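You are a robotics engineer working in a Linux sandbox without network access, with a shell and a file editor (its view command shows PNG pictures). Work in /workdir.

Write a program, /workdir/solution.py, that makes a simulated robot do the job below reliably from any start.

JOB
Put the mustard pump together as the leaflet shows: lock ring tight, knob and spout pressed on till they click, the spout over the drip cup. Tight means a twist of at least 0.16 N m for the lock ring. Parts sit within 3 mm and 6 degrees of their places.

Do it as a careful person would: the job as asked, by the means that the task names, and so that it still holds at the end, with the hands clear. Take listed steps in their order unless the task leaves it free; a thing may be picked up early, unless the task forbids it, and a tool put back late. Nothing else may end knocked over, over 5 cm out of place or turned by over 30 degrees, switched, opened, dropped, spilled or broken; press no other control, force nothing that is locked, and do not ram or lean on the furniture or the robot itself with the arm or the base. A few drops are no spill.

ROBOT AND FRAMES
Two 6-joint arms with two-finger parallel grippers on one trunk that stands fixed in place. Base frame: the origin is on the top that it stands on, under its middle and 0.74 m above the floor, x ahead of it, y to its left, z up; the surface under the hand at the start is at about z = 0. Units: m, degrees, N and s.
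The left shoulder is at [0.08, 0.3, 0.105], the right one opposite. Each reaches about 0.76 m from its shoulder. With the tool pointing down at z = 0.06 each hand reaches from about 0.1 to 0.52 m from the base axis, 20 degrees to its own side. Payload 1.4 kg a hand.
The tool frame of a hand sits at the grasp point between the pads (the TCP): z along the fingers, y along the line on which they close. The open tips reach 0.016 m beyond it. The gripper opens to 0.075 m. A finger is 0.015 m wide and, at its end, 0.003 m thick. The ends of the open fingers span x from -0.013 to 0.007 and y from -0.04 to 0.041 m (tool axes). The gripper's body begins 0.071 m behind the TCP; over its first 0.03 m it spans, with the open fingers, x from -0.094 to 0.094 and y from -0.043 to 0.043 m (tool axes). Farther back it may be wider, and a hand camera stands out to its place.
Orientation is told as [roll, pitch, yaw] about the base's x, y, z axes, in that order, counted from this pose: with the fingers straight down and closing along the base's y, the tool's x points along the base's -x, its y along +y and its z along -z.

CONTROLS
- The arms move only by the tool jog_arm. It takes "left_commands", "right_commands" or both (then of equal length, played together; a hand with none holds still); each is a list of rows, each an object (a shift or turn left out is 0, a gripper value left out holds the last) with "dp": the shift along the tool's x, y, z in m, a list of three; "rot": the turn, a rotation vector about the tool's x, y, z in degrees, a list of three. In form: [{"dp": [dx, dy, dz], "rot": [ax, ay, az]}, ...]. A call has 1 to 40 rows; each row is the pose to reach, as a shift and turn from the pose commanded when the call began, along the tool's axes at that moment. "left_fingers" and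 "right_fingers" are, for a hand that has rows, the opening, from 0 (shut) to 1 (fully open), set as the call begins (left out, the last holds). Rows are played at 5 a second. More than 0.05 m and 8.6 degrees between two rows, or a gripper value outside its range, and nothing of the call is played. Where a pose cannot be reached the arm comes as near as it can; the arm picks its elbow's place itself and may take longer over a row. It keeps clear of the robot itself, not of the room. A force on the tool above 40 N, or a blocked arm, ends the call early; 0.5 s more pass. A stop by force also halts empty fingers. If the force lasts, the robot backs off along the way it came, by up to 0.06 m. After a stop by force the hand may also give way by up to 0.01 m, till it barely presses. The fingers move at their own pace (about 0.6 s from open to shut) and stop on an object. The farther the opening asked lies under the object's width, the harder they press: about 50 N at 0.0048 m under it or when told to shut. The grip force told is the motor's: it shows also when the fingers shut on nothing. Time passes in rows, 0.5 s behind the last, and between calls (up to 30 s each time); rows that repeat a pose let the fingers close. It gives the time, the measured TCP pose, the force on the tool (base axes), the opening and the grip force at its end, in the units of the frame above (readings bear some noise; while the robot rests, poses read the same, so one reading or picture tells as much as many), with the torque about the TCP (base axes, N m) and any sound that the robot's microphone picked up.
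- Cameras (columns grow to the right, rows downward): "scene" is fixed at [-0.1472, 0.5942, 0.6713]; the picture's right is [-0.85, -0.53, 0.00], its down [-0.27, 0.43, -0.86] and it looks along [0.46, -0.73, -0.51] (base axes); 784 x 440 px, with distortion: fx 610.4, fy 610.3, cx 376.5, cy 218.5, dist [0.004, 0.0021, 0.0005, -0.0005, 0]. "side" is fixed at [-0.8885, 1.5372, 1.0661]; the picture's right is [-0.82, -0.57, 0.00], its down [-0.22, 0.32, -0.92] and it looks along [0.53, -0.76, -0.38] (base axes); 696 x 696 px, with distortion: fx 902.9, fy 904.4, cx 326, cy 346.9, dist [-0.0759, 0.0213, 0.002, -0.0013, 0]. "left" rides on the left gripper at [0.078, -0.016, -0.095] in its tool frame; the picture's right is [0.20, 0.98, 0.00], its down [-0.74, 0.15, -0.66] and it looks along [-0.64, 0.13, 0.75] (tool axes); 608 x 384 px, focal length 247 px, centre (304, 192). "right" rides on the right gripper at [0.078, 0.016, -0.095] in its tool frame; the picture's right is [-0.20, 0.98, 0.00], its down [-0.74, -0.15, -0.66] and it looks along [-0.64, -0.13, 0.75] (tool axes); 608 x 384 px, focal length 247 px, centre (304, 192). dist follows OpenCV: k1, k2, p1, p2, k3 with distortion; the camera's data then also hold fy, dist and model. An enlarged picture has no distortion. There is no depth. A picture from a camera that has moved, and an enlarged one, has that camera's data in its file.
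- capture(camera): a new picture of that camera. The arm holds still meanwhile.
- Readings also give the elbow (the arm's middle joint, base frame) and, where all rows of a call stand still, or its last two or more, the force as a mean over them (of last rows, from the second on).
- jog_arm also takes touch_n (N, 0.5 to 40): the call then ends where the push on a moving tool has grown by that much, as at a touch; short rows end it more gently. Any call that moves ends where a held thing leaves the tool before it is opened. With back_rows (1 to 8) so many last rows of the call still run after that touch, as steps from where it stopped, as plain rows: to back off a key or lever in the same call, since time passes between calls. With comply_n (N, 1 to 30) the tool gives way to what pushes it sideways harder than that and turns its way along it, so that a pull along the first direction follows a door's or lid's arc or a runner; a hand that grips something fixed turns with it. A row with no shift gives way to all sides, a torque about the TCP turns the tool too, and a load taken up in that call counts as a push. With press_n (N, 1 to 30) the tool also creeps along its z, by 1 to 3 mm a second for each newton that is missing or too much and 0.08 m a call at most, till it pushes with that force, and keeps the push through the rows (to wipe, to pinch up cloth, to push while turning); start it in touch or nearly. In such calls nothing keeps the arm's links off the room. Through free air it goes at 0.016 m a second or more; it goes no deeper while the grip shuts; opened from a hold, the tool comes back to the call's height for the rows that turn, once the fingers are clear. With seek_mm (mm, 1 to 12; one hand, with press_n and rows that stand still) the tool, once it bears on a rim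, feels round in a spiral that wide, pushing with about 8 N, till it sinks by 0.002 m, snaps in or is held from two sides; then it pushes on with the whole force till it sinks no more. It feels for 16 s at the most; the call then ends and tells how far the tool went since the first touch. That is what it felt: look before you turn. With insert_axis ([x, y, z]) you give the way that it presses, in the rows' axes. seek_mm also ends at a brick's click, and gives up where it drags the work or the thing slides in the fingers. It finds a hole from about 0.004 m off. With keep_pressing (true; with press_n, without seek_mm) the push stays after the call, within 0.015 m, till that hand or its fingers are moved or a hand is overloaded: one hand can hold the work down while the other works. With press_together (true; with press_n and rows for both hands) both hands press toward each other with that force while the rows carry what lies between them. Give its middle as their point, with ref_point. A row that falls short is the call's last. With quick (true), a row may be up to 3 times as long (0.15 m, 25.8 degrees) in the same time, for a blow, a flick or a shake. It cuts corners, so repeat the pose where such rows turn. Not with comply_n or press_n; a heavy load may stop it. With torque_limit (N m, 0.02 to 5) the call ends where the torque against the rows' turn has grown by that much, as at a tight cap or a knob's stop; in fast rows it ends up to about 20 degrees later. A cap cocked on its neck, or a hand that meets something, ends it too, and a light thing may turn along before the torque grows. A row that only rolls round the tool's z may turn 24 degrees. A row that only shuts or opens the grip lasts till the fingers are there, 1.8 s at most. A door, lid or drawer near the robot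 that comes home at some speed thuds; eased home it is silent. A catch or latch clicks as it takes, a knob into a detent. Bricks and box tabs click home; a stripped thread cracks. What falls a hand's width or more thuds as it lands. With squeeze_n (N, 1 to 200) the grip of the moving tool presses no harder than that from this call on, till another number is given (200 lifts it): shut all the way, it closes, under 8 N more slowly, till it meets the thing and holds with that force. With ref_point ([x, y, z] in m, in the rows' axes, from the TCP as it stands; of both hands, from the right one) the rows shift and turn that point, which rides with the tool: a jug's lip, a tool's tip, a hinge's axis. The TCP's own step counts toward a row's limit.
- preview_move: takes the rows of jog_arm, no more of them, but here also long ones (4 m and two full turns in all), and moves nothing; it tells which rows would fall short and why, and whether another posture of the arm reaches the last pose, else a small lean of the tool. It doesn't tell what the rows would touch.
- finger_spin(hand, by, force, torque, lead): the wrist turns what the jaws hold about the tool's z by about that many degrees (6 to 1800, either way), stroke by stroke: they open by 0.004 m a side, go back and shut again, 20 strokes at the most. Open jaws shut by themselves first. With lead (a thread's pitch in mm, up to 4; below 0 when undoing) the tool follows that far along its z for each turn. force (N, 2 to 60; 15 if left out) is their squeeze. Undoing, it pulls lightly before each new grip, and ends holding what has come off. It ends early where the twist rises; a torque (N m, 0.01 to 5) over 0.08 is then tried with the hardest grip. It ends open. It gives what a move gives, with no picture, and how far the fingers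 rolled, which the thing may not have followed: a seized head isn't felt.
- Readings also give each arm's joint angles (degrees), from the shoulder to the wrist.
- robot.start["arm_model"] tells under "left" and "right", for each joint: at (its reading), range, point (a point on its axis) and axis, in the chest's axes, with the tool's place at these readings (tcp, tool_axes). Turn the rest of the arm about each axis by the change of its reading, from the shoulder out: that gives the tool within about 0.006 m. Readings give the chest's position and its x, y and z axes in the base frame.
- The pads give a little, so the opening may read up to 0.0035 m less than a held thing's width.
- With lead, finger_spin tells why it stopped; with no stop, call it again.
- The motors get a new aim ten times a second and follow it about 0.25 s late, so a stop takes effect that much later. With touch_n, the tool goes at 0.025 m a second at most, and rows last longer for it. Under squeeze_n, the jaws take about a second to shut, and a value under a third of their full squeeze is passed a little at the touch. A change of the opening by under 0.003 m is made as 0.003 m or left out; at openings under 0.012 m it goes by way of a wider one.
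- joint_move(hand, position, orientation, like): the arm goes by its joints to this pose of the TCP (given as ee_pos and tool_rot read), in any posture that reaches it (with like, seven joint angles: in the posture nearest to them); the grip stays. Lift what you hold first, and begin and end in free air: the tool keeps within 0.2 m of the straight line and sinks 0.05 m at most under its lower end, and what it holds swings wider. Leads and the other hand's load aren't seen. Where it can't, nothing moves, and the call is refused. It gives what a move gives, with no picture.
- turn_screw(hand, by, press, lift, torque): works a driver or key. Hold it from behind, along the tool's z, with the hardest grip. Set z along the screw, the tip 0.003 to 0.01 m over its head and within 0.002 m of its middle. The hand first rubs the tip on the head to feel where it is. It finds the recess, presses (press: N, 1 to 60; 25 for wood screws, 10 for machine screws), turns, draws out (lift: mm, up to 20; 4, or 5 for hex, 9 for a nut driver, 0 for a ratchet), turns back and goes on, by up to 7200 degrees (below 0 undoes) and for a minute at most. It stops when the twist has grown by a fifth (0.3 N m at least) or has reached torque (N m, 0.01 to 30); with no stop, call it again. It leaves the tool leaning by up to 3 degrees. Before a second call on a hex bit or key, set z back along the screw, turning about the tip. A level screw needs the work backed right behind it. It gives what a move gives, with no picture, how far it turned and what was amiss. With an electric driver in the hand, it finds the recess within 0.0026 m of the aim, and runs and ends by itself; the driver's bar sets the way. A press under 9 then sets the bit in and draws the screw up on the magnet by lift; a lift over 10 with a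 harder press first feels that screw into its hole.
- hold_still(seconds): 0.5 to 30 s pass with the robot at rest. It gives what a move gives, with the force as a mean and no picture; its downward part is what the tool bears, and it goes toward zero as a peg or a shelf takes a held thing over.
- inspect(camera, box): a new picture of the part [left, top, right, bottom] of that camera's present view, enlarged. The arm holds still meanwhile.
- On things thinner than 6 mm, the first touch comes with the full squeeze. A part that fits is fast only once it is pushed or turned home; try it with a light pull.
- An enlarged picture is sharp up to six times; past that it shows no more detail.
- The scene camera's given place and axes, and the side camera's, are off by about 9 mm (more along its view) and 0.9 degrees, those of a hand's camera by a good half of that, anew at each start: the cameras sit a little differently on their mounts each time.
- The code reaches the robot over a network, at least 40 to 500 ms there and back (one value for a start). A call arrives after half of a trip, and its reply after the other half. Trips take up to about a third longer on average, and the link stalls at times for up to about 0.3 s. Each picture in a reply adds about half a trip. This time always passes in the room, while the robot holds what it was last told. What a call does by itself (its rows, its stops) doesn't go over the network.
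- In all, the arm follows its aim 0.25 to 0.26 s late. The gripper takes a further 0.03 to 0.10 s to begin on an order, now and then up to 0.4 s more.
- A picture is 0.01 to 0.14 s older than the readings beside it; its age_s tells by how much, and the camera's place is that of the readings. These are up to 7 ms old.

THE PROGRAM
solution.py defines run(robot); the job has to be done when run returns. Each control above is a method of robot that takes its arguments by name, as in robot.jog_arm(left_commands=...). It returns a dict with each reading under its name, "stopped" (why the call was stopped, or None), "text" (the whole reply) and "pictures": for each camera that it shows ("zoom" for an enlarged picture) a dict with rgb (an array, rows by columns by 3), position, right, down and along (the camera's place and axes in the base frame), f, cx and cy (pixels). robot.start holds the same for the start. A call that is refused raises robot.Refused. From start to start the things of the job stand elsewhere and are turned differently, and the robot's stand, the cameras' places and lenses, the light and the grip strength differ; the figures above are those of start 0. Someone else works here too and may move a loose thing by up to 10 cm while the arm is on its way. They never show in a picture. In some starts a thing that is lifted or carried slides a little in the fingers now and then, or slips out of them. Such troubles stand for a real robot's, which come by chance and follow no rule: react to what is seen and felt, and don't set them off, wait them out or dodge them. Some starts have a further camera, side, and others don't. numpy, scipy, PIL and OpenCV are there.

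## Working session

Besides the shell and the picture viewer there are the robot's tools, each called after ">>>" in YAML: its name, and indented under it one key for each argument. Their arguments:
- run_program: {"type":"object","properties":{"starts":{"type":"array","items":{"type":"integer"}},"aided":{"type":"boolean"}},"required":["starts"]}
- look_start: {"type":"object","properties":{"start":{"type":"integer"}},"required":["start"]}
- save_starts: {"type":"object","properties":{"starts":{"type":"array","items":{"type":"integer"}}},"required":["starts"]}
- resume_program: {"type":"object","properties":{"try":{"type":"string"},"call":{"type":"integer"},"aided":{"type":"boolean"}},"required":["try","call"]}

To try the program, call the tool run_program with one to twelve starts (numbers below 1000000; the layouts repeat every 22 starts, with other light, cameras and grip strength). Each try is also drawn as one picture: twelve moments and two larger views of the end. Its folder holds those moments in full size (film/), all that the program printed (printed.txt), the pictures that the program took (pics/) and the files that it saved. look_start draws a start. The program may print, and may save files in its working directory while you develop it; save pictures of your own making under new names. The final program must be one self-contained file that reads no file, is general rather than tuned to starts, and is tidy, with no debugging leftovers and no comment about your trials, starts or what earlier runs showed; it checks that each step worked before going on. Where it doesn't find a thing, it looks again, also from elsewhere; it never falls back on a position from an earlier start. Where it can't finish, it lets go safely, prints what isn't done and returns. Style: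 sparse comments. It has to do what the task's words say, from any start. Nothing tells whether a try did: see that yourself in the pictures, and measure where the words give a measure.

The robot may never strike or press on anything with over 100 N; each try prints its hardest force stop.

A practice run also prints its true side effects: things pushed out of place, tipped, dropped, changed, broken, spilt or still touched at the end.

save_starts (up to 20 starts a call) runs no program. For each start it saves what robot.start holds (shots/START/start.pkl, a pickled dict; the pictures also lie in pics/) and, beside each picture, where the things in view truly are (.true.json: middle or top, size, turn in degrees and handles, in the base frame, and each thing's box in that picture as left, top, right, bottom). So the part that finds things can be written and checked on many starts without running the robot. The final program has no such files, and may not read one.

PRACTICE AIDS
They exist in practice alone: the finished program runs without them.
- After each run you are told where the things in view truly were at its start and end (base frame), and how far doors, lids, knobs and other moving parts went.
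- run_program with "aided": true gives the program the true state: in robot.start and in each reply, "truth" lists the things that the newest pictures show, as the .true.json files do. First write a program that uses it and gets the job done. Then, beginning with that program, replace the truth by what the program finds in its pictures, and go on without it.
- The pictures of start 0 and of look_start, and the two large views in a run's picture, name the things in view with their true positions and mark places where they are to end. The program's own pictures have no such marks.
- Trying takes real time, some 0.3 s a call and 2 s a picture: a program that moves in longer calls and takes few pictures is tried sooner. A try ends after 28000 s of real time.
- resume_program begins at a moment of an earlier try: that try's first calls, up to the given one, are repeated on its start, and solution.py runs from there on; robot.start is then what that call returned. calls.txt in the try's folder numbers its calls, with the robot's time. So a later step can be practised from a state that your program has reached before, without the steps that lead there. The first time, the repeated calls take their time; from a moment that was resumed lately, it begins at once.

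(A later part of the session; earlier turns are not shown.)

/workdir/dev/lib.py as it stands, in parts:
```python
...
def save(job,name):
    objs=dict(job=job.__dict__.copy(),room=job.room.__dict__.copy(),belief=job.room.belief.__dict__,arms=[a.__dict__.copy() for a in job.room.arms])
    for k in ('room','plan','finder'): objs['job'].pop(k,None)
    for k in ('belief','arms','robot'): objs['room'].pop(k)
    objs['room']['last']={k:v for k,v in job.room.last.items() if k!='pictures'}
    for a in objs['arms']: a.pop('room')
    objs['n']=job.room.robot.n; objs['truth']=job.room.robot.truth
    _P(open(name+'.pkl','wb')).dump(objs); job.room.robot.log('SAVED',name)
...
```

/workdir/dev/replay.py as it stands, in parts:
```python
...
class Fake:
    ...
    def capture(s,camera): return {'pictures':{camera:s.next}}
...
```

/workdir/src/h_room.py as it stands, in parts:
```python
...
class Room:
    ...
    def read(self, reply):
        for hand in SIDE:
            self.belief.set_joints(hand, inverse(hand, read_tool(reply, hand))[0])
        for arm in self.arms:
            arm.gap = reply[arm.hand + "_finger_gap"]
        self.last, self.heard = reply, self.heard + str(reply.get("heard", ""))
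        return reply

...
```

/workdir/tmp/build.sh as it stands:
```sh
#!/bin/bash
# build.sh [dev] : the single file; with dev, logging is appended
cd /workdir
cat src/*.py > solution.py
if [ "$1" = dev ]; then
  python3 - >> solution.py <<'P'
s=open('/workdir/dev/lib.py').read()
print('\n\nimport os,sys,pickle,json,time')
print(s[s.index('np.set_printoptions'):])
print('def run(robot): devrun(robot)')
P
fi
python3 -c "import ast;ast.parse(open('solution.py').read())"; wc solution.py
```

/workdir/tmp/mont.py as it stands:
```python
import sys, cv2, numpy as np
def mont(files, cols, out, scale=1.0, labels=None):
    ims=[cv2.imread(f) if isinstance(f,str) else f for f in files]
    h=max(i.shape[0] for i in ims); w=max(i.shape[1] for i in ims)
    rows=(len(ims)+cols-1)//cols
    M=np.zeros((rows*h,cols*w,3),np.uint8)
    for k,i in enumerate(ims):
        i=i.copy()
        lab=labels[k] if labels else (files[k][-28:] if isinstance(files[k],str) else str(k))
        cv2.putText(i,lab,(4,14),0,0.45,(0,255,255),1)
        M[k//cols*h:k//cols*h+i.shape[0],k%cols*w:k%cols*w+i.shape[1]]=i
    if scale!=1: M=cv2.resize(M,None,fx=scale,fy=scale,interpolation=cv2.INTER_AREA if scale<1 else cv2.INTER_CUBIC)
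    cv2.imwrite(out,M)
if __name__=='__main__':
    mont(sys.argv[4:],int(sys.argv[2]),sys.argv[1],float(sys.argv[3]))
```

```bash
cd /workdir && grep -h "END" runs/068_*/log.txt; L=runs/068_start302/log.txt; n=$(grep -n "===== spring" $L | cut -d: -f1); sed -n "$((n-8)),$((n+52))p" $L | cut -c1-230; grep -h -B3 -A3 REACH runs/068_start303/log.txt | cut -c1-230
```

```text
#490 t1036 c76 END [] mem 407
#571 t1331 c90 END [] mem 428
#474 t1005 c77 END [] mem 408
#522 t1108 c78 END [] mem 427
#543 t1083 c84 END [] mem 409
#471 t966 c75 END [] mem 425
#759 t1565 c145 END [] mem 427
#543 t1092 c85 END [] mem 409
#192 t392 c42  glide r z 244.2 [-1.37 -1.74  2.41] F [-1.6, -1.2, -2.2] T [-0.01, -0.03, 0.03]
#193 t397 c42  travel r [ 2 13 64 80 73 66] [-1.99  0.51  0.84]
#194 t397 c42  obs r:lid 0.92/26 1.7 | r:arrel 0.56/109 0.8 | r:ball 0.93/100 1.1
#194 t397 c42 PEER ball True
#194 t397 c42 SITS True aside 0.7 h -0.4
#194 t397 c42 SITS True aside 0.7 h -0.4
#194 t397 c42 DONE ball [  19.1   -0.5   40.7] yaw    0.0 lean  0.0 None
#194 t397 c42 SAVED s_ball
#194 t397 c42 ===== spring
#194 t397 c44 GRASP spring right 0 tilt 38 [ 380.2  -39.5   12.2] yaw   -2.2 lean  0.1
#195 t407 c44  travel r [ 51   4 104  36 114  31] [1.22 2.4  1.87]
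#200 t410 c45  obs r:well 0.67/67 1.3 | r:board 0.87/112 2.0 | r:well 0.63/65 0.2 | s:well 0.72/184 0.2 | s:lid 0.74/77 0.4 | r:pring 0.75/395 0.4 | s:pring 0.64/327 0.4
#200 t410 c45  settle r [-0.87  0.3   0.09] off [ 0.  -0.1 -0.1  0.   0.5  0.1]
#203 t414 c45  obs r:pring 0.77/391 0.6
#203 t414 c45  settle r [ 0.69 -4.09  2.75] off [ 0.1  0.2 -0.1 -0.5 -0.1  0.1] dq [-0.1 -0.3 -0.   0.3  0.5 -0.1] q [ 47.  10. 106.  27. 113.  27.] [0.6, 0.8, 2.1]
#206 t418 c45  obs r:pring 0.76/387 0.9
#206 t418 c45  settle r [ 0.79 -1.61  0.5 ] off [ 0.2  0.3 -0.1 -0.6 -0.8  0.2]
#209 t421 c45  obs r:pring 0.76/383 2.1
#209 t421 c45  settle r [ 1.24 -2.56  0.45] off [ 0.2  0.4 -0.1 -0.6 -1.5  0.1]
#211 t424 c45  obs r:pring 0.65/387 0.5
#211 t424 c45  grip r 21.1 17.4
#212 t428 c45  glide r z 128.2 [-11.37  -5.67 -19.87] F [-0.4, -1.9, -4.9] T [0.18, -0.03, -0.06]
#213 t428 c45  SLIP [10.29  1.29  1.17] 0.60/417 0.87/404 ev 847
#213 t428 c45  obs r:pring 0.73/404 0.1
#213 t428 c45 SAVED s_held213
#213 t428 c45 ONWARD place 2.6
#214 t434 c46 STOPPED stopped in row 26 (right hand): the force on the tool passed its limit at 40 N (the readin
#214 t434 c46 TROUBLE Stopped the right arm was stopped: stopped in row 26 (right hand): the force on the tool passed its limit at 40 N (the readings are from after the stop) (hand on the other arm); the commanded pose is now the 
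#215 t435 c46 REACH rm can: row 2 (row 2: the arm would meet the other arm; short by 0.011 m and 1.0 degrees)
#215 t435 c46 TROUBLE Stopped the left arm was stopped: out of reach None
#220 t441 c46  glide r z 221.7 [-3.13 -1.49 -2.54] F [-2.1, -0.6, -3.7] T [-0.02, 0.04, 0.03]
#220 t441 c46 ONWARD place 4.1
#221 t449 c46  travel l [-40  15  65  60  90   0] [ 2.15  0.18 -4.16]
#222 t454 c46  travel r [25  6 64 75 89 -7] [ 1.49  1.85 -1.18]
#223 t460 c46  travel l [52 -1 92 33 89 36] [-3.22 -0.23  0.63]
#229 t467 c47  obs r:lid 0.74/88 2.7 | r:arrel 0.70/135 0.2 | l:well 0.65/23 3.3 | l:lid 0.72/199 3.5 | l:arrel 0.81/99 0.1 | s:well 0.87!/9 0.5 | s:lid 0.71/45 0.9 | r:pring 0.75/405 0.1 | l:pring 0.73/300 0.8
#229 t467 c47  settle r [-0.26  0.11 -0.4 ] off [-0.  -0.4  0.2 -0.2  0.3  0.2]
#234 t473 c48  obs r:lid 0.81/118 0.4 | r:arrel 0.75/133 0.2 | l:well 0.76/22 0.3 | l:lid 0.70/210 0.2 | l:arrel 0.81/99 0.1 | r:pring 0.77/404 0.1 | l:pring 0.72/310 0.1
#234 t473 c48  settle r [-0.88 -1.49 -0.92] off [-0.  -0.1 -0.1 -0.   0.1  0.1]
#239 t479 c49  obs r:lid 0.80/121 0.6 | r:arrel 0.76/133 0.2 | l:well 0.77/22 0.3 | l:lid 0.72/210 0.3 | l:arrel 0.85/99 0.1 | r:pring 0.77/404 0.1 | l:pring 0.72/309 0.1
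#239 t479 c49  settle r [ 0.34  0.05 -0.7 ] off [ 0.  -0.2  0.  -0.  -0.1  0. ]
#241 t479 c50  obs r:lid 0.81/113 0.6 | r:arrel 0.74/133 0.2 | l:well 0.76/22 0.6 | l:lid 0.72/206 0.3 | l:arrel 0.79/99 0.1 | r:pring 0.78/405 0.0 | l:pring 0.73/308 0.2
#241 t479 c50  lower aside 0.9 h 121.5 end 63.0
#242 t484 c50  glide r z 238.7 [0.58 0.73 1.11] F [3.0, 1.7, 3.4] T [-0.03, 0.02, -0.01]
#243 t486 c50  glide r z 223.9 [ 0.58  0.02 -0.16] F [1.3, 0.6, 0.9] T [0.01, -0.03, 0.01]
#244 t490 c50  glide r z 207.7 [0.19 1.37 1.13] F [-1.2, 0.0, -1.6] T [0.04, -0.04, 0.01]
#245 t492 c50  glide r z 192.9 [-0.33  1.69  0.51] F [1.4, 0.0, 2.8] T [-0.04, 0.02, 0.05]
#246 t494 c50  glide r z 191.7 [-0.78  0.77  0.3 ] F [0.3, -0.2, -1.1] T [0.0, 0.01, -0.01]
#246 t494 c50  lowered True aside 1.2 h 63.3
#248 t497 c50  grip r 32.3 0.1
#249 t500 c50  glide r z 235.9 [-2.33  1.4  -0.13] F [-0.9, -0.8, 0.3] T [-0.02, 0.03, 0.02]
#250 t507 c50  travel r [ 1  8 82 81 64 82] [-1.81  2.26  0.11]
#251 t507 c50  obs r:lid 0.88/30 3.6 | r:arrel 0.56/107 0.8 | r:pring 0.67/499 1.9
#251 t507 c50 PEER spring True
#251 t507 c50 SITS True aside 2.2 h -0.1
#251 t507 c50 SITS True aside 2.2 h -0.1
#251 t507 c50 DONE spring [  16.6   -1.1   45.8] yaw    0.0 lean  1.0 None
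#251 t507 c50 SAVED s_spring
#251 t507 c50 ===== plunger
#251 t507 c51 GRASP plunger right 0 tilt 45 [ 467.5 -206.3   14.0] yaw   -0.4 lean  0.7
#252 t513 c51  travel r [-11  38  75  74  46  69] [ 2.23 -3.01 -4.7 ]
#178 t431 c46  obs s:well 0.82/282 0.1 | s:lid 0.76/363 0.3 | r:arrel 0.95/127 5.4 | s:arrel 0.94/185 2.2
#178 t431 c46  settle r [ 1.03 -0.66 -2.89] off [-0.   0.1 -0.5  0.3 -0.4 -0.2]
#180 t433 c46  obs r:arrel 0.93/127 1.3
#180 t433 c46 REACH arm can: row 3 (row 3: the arm would meet the robot's body; short by 0.004 m and 0.0 degrees)
#180 t433 c46 TROUBLE Stopped the right arm was stopped: out of reach None
#185 t440 c46  grip r 58.2 0.0
#186 t443 c46  glide r z 86.9 [ 1.08 -1.34 -0.45] F [-1.1, 3.9, 2.1] T [0.0, -0.02, -0.06]
--
#193 t452 c48  obs s:well 0.82/282 0.1 | s:lid 0.76/363 0.4 | r:arrel 0.96/123 1.2 | s:arrel 0.95/182 0.9
#193 t452 c48  settle r [ 0.13 -1.12 -0.89] off [-0.  -0.6 -0.2  0.2 -0.   0. ]
#195 t454 c48  obs r:arrel 0.97/127 0.4
#195 t454 c48 REACH arm can: row 5 (row 5: the arm would meet the robot's body; short by 0.005 m and 0.0 degrees)
#195 t454 c48 TROUBLE Stopped the right arm was stopped: out of reach None
#200 t461 c48  grip r 58.2 0.1
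#201 t464 c48  glide r z 81.6 [ 0.89 -2.   -5.04] F [-0.3, 0.6, -1.3] T [0.01, 0.02, 0.06]
```

```bash
cd /workdir && L=runs/068_start334/log.txt; n=$(grep -n "===== lid" $L | cut -d: -f1); sed -n "$((n)),$((n+50))p" $L | cut -c1-230
```

```text
#69 t182 c32 ===== lid
#69 t182 c33 GRASP lid left 0 tilt 23 [ 321.7   19.3   12.8] yaw  178.6 lean  0.6
#70 t188 c33  travel l [ 48   5 108  48  90   3] [-2.73  0.18 -1.16]
#75 t191 c34  obs l:well 0.46/201 4.7 | l:board 0.88/199 1.9 | l:well 0.48/221 0.3 | s:well 0.83/190 1.0 | l:lid 0.72/302 1.3 | s:lid 0.79/112 1.4
#75 t191 c34  settle l [ 0.34 -0.69  1.88] off [ 0.1  0.2 -0.3 -0.2  0.1  0.2]
#78 t195 c34  obs l:lid 0.74/288 1.2
#78 t195 c34  settle l [-0.88  0.46 -1.92] off [ 0.   0.1 -0.3 -0.1  0.1  0.2]
#81 t198 c34  obs l:lid 0.79/246 1.3
#81 t198 c34  settle l [-0.76 -0.14 -0.94] off [-0.1 -0.  -0.2 -0.2 -0.   0.2]
#83 t200 c34  obs l:lid 0.77/247 0.1
#83 t200 c34  grip l 43.0 56.2
#84 t203 c34 STOPPED stopped in row 13 (left hand): the held thing left the tool; the commanded pose is now the
#84 t203 c34 TROUBLE Stopped the left arm was stopped: stopped in row 13 (left hand): the held thing left the tool; the commanded pose is now the measured one None
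#88 t208 c34  grip l 54.7 0.0
#89 t211 c34  glide l z 141.0 [-0.21  1.09 -3.84] F [2.5, -0.9, -0.4] T [0.02, 0.05, 0.0]
#93 t226 c34  obs l:lid 0.20!/306 9.2
#93 t226 c34  travel l [ 29   5  86  82  63 101] [ 1.24 -0.41 -9.29]
#95 t229 c34  obs l:well 0.86/51 4.8 | l:board 0.82/203 1.5 | l:well 0.86/51 0.0
#95 t229 c34  travel l [  9 -15 114  47  56  90] [-1.85 -0.62  3.62]
#97 t233 c34  obs l:board 0.90/156 2.9
#97 t233 c34  travel l [ 33  24  59  73  82 103] [-1.51  1.28  6.68]
#99 t239 c35  obs l:board 0.86/166 0.8
#99 t239 c35  travel l [-40  15  65  60  90   0] [ 0.56  2.67 -5.72]
#100 t246 c35  travel r [ 56 -11 102  64 125 -56] [-0.03  0.11 -4.35]
#102 t252 c35  obs r:well 0.14!/135 6.7 | r:board 0.64/160 4.7 | r:well 0.10!/120 0.7
#102 t252 c35  travel r [59 -4 83 81 76 27] [ 0.74 -1.04 -1.93]
#104 t258 c35  obs r:well 0.17!/216 8.6 | r:board 0.73/145 6.4 | r:well 0.10!/195 1.1
#104 t258 c35  travel r [  8   8  89  53  54 109] [ 0.    1.49 -1.44]
#106 t264 c35  obs r:well 0.12!/94 9.4 | r:board 0.87/252 1.2 | r:well 0.07!/93 0.1
#106 t264 c35  travel r [-40  15  65  60  90   0] [1.44 1.78 2.89]
#108 t273 c39  obs s:well 0.08!/378 0.0 | s:board 0.79/396 0.4 | s:well 0.08!/378 0.0
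#108 t273 c39  travel l [  8  -7 105  76  46  61] [-1.63  0.89  1.81]
#111 t277 c40  obs l:well 0.35!/107 16.1 | l:board 0.85/233 4.6 | l:well 0.15!/94 0.6
#111 t277 c40  travel l [35  6 80 70 79 99] [-0.1   0.11  1.75]
#114 t280 c40  obs l:well 0.27!/38 3.7 | l:board 0.86/212 1.4 | l:well 0.16!/36 0.5
#114 t280 c40  travel l [ 30  -6  93  76  71 106] [ 0.19 -1.73 -0.03]
#116 t280 c41  obs l:well 0.31!/16 3.5 | l:board 0.87/210 3.1 | l:well 0.33!/16 0.3
#116 t280 c41 CLOSER lid True
#116 t280 c41 FOUND [('lid', [319, 20, 29], 1)]
#116 t280 c43 GRASP lid right 0 tilt 38 [ 319.4   20.1   11.6] yaw  177.1 lean  0.8
#117 t290 c43  travel r [ 49  -1 122  24  79 -13] [-0.16 -1.12 -1.02]
#119 t290 c43  obs r:board 0.86/112 5.2 | s:well 0.02!/181 0.0
#119 t290 c43 TROUBLE Shifted the well is not where it was None
#122 t297 c43  travel l [24 21 63 49 50 83] [1.98 1.58 3.42]
#124 t302 c43  obs l:well 0.28!/96 12.8 | l:board 0.71/145 5.0 | l:well 0.25!/81 0.9
#124 t302 c43  travel l [ 35 -17 101  77  53 106] [-0.43 -0.97 -2.  ]
#126 t308 c43  obs l:well 0.16!/97 8.5 | l:board 0.91/124 4.7 | l:well 0.01!/91 0.1
#126 t308 c43  travel l [ 76  -4  68  75 103  83] [-0.56 -0.34 -1.6 ]
#128 t315 c44  obs l:well 0.16!/248 13.3 | l:board 0.79/210 6.0 | l:well 0.03!/233 0.2
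#128 t315 c44  travel l [-40  15  65  60  90   0] [-1.63 -2.84 -1.87]
#129 t322 c44  travel r [   7  -28  110   66   88 -107] [-0.54  0.6  -3.25]
```

```bash
cd /workdir && grep -n "travel l" runs/068_start302/log.txt | sed -n 1,30p | tail -22 | cut -c1-100 | awk -F'#' '$2+0>100 && $2+0<225'; ls runs/068_start302/film; sed -n 210,222p runs/068_start302/calls.txt; cat > solution.py <<'P'
exec(open('/workdir/dev/lib.py').read())
def run(robot):
    import PIL.Image
    print(robot.start['text'][:1800])
    for c in ('scene','side','left','right'):
        try: PIL.Image.fromarray(robot.capture(camera=c)['pictures'][c]['rgb']).save('v_%s.png'%c)
        except Exception as e: print(c,e)
    pickle.dump({k:v for k,v in robot.start.items() if k!='pictures'},open('st.pkl','wb'))
P

```

```text
100:#117 t264 c37  travel l [-40  15  65  60  90   0] [-0.78 -3.01  3.64]
113:#132 t293 c38  travel l [27 26 69 46 31 38] [-1.24 -0.5   1.16]
155:#180 t377 c41  travel l [24 40 80 10  8 72] [ 0.73 -0.48 -0.2 ]
195:#221 t449 c46  travel l [-40  15  65  60  90   0] [ 2.15  0.18 -4.16]
197:#223 t460 c46  travel l [52 -1 92 33 89 36] [-3.22 -0.23  0.63]
00_0s.png
01_26s.png
02_76s.png
03_132s.png
04_179s.png
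05_263s.png
06_329s.png
07_460s.png
08_569s.png
09_707s.png
10_973s.png
11_1036s.png
210 421.2 s inspect
211 423.8 s jog_arm
212 427.5 s jog_arm
213 427.7 s inspect
214 434.2 s jog_arm
215 435.3 s jog_arm
216 436.3 s joint_move
217 437.4 s jog_arm
218 438.3 s joint_move
219 439.4 s jog_arm
220 441.3 s jog_arm
221 448.8 s jog_arm
222 453.5 s jog_arm
```

>>> resume_program:
  try: "068_start302"
  call: 214

```text
start 302: the program ran to its end; ended at 436 s after 4 calls; force stops 1, the hardest at 40 N; side effects: pump spring is still touched; picture: runs/069_start302/film.png
truly, at the start (base frame, m): drip cup middle [0.436, -0.447, 0.028], turned -142.0 degrees; pump lid middle [0.437, 0.055, 0.029], turned -90.0 degrees; pump barrel middle [0.26, 0.051, 0.076], turned 116.0 degrees; valve ball middle [0.29, -0.27, 0.03], turned 90.0 degrees; pump spring middle [0.39, -0.03, 0.057], turned -90.0 degrees; pump plunger middle [0.483, -0.193, 0.052], turned 67.0 degrees; lock ring middle [0.214, -0.344, 0.02], turned 101.0 degrees; pump knob middle [0.449, -0.325, 0.028], turned 104.0 degrees; pump spout middle [0.357, -0.337, 0.021], turned -28.0 degrees; red napkin middle [0.481, 0.326, 0.018], its own corners [[0.499, 0.319, 0.008], [0.533, 0.245, 0.01], [0.459, 0.211, 0.001], [0.379, 0.428, 0.001]], 33% lying open; mustard well middle [0.34, -0.155, 0.077], turned -90.0 degrees; clothes peg middle [0.26, 0.295, 0.006], turned -90.0 degrees; blue drying board middle [0.375, -0.155, 0.019], turned -90.0 degrees; blue peg tin middle [0.27, 0.39, 0.015], turned -90.0 degrees; pump leaflet middle [0.656, -0.151, 0.133], turned -90.0 degrees; green fry carton middle [0.37, 0.59, 0.012], turned -90.0 degrees
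truly, at the end (base frame, m): drip cup middle [0.271, -0.155, 0.04], turned 109.0 degrees; pump lid middle [0.376, -0.156, 0.151], turned -90.0 degrees; pump barrel middle [0.393, -0.156, 0.112], turned 87.0 degrees; pump spring middle [0.316, -0.092, 0.184], turned -66.0 degrees; pump plunger middle [0.483, -0.193, 0.052], turned 67.0 degrees; lock ring middle [0.214, -0.344, 0.02], turned 101.0 degrees; pump knob middle [0.449, -0.325, 0.028], turned 104.0 degrees; pump spout middle [0.357, -0.337, 0.021], turned -28.0 degrees; mustard well middle [0.34, -0.155, 0.077], turned -90.0 degrees; blue drying board middle [0.375, -0.155, 0.019], turned -90.0 degrees; pump leaflet middle [0.656, -0.151, 0.133], turned -90.0 degrees; clothes peg middle [0.26, 0.295, 0.006], turned -90.0 degrees
clock: 434.2
left_ee_pos: [0.4079, -0.0659, 0.2691]
left_tool_rot: [-86.2, 11.7, -16.1]
left_ft_force: [0.8, -0.3, -0.8]
left_torque: [0.02, -0.03, 0.02]
left_finger_gap: 0.075
left_gripper_force: 0.1
left_joint angles: [26.6, 34.4, 0.0, 75.1, 1.4, 10.4, 81.1]
left_elbow: [0.2111, 0.2241, 0.323]
right_ee_pos: [0.3251, -0.0861, 0.2168]
right_tool_rot: [13.0, -20.7, 39.6]
right_ft_force: [-4.8, 0.7, -3.7]
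right_torque: [0.03, -0.06, 0.03]
right_finger_gap: 0.0203
right_gripper_force: 18.1
right_joint angles: [32.3, 10.3, 0.0, 72.7, 78.0, 74.6, -7.1]
right_elbow: [0.117, -0.2638, 0.3651]
right joints allow a turn about the tool's z of: [130.0, -110.0]
chest position: [0.0002, -0.0001, 0.1051]
chest axes: [[1.0, 0.0, 0.0], [0.0, 1.0, 0.0], [0.0, 0.0, 1.0]]
stops so far: 1, the hardest at 40 N
stopped in row 26 (right hand): the force on the tool passed its limit at 40 N (the readings are from after the stop) (hand on the other arm); the commanded pose is now the measured one
```

```bash
cd /workdir; tmp/build.sh; wc -l solution.py src/*.py; ls runs/069_start302; cat src/d_hand.py
```

```text
  2349  15371 121107 solution.py
  2349 solution.py
   331 src/a_geom.py
   128 src/b_parts.py
    50 src/c_arm.py
    70 src/d_hand.py
   182 src/e_see.py
    82 src/f_belief.py
   261 src/g_motion.py
   308 src/h_room.py
   295 src/i_find.py
   225 src/j_plan.py
   417 src/k_job.py
  4698 total
calls.txt
film
film.png
pics
printed.txt
solution.py
st.pkl
v_left.png
v_right.png
v_scene.png
v_side.png


def finger_thickness(z):
    return np.interp(z, [-70, -48, -13, 16], [24, 21, 6.4, 2.5])


def finger_back(z):
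    return np.interp(z, [-70, -62, -52, -30, 13, 16], [-95, -95, -65, -44, -10, -7])


def make_finger(side):
    s = Shape()
    for lo, hi in ((-13, 16), (-48, -13), (-70, -48)):
        s.block("other", [(x, side * y, z) for z in (lo, hi) for x in (6.5, finger_back(z))
                          for y in (0, finger_thickness(z))])
    return s.done()


def make_open_fingers():
    """The lines of the open fingers that a hand's camera sees against the room."""
    s = Shape()
    corners = np.array([(4.7, 0, 15.8), (6.2, 1.85, 14), (6.6, 6.4, -13), (7, 20.7, -48), (-7, -0.5, 14.2), (-43.7, 1, -30)])
    for side in (1, -1):
        V = (corners + [0, 37.5, 0]) * [1, side, 1]
        for a, b, outward, n in ((1, 2, side * EY, 14), (2, 3, side * EY, 16), (4, 5, -EX, 20), (0, 1, EZ, 3),
                                 (0, 4, unit(EZ - side * EY), 5)):
            s.wire("black", np.linspace(V[a], V[b], n + 1), outward=outward, half_arc=np.pi / 2)
    return s.done()


def finger_points():
    """Points on one finger: x, y from its pad, z, and the room that each should keep."""
    out = [(finger_back(z), z) for z in (-28, -38, -50, -53, -58, -60, -62)]
    for z in (16, 12, 7, 1, -6, -14, -23, -33, -44, -55, -66):
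        out += [(x, z) for x in np.linspace(6, finger_back(z), int((6 - finger_back(z)) / (6 + (16 - z) * 0.16)) + 2)]
    return np.array([(x, y, z, 0.3 + (16 - z) * 0.065) for x, z in out for y in (0, finger_thickness(z))]) * MM


FINGERS = {side: make_finger(side) for side in (1, -1)}
OPEN_FINGERS, FINGER_POINTS = make_open_fingers(), finger_points()
PALM = slab((-95, -46, -92), (7, 46, -66))
BODY_BALLS = np.array(
    [(x, y, -79, 18) for x in (-84, -58, -32, -6) for y in (-33, -11, 11, 33)]
    + [(-82, 0, -102, 22)] + [(-44, 0, z, 38) for z in (-110, -140, -170)]
    + [(x, 0, -119 + 0.1 * x, 14) for x in (0, 20, 40, 60)] + [(85, 0, -105, 24)], float) * MM
ROUGH_FINGER = np.array([(0, 1, 9, 10), (-7, 3, -6, 15), (-4, 7, -28, 15), (-27, 5, -26, 15), (-8, 10, -52, 20),
                         (-36, 10, -50, 20), (-62, 10, -62, 18)], float) * MM
BASE = Shape().box("other", (-50, -100, 0), (50, 100, 15), edges=False).tube("other", 55, 0, 140, ends="").done()
MAST = Shape().tube("other", 52, 0, 70, ends="").tube("other", 35, 0, 700, axis=(-0.3, 0, 1), ends="").done()
FIXTURES = [(TABLE, np.eye(4)), (MAST, np.eye(4)), (BASE, shift([0.06, 0.3, 0])), (BASE, shift([0.06, -0.3, 0]))]
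GUARDS = [(Shape().tube("other", 78, 0, 160, ends="").done(), shift([0.06, y, 0])) for y in (0.3, -0.3)]


def finger_balls(gap, fine=True):
    one = (FINGER_POINTS if fine else ROUGH_FINGER) + [0, gap / 2, 0, 0]
    return np.vstack([one, one * [1, -1, 1, 1]])


def hand_balls(hand, gap, fine=True):
    body = BODY_BALLS.copy()
    body[-5:, 1] = -SIDE[hand] * np.linspace(0.004, 0.017, 5)
    return np.vstack([finger_balls(gap, fine), body])


def arm_balls(hand, q):
    shoulder, elbow, pitch, yaw, tool = links(hand, q)
    return np.concatenate([
        moved(shoulder, np.array([[0, 0, 0.14, 0.05], [0, 0, 0.2, 0.055], [0, 0, 0.26, 0.06]])),
        moved(elbow, np.array([[x, 0, 0.06, r] for x, r in ((0.03, 0.06), (0.09, 0.05), (0.15, 0.045), (0.2, 0.045))])),
        moved(pitch, np.array([[0, 0, 0, 0.052], [0.05, 0, -0.074, 0.045], [0.075, 0, -0.074, 0.045]]))], -2)
```

```bash
cd /workdir; python3 tmp/mont.py tmp/m.jpg 2 1 runs/069_start302/v_scene.png runs/069_start302/v_side.png runs/069_start302/v_left.png runs/069_start302/v_right.png; ls -la tmp/m.jpg
```

```text
-rw-r--r-- 1 agent agent 439264 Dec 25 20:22 tmp/m.jpg
```

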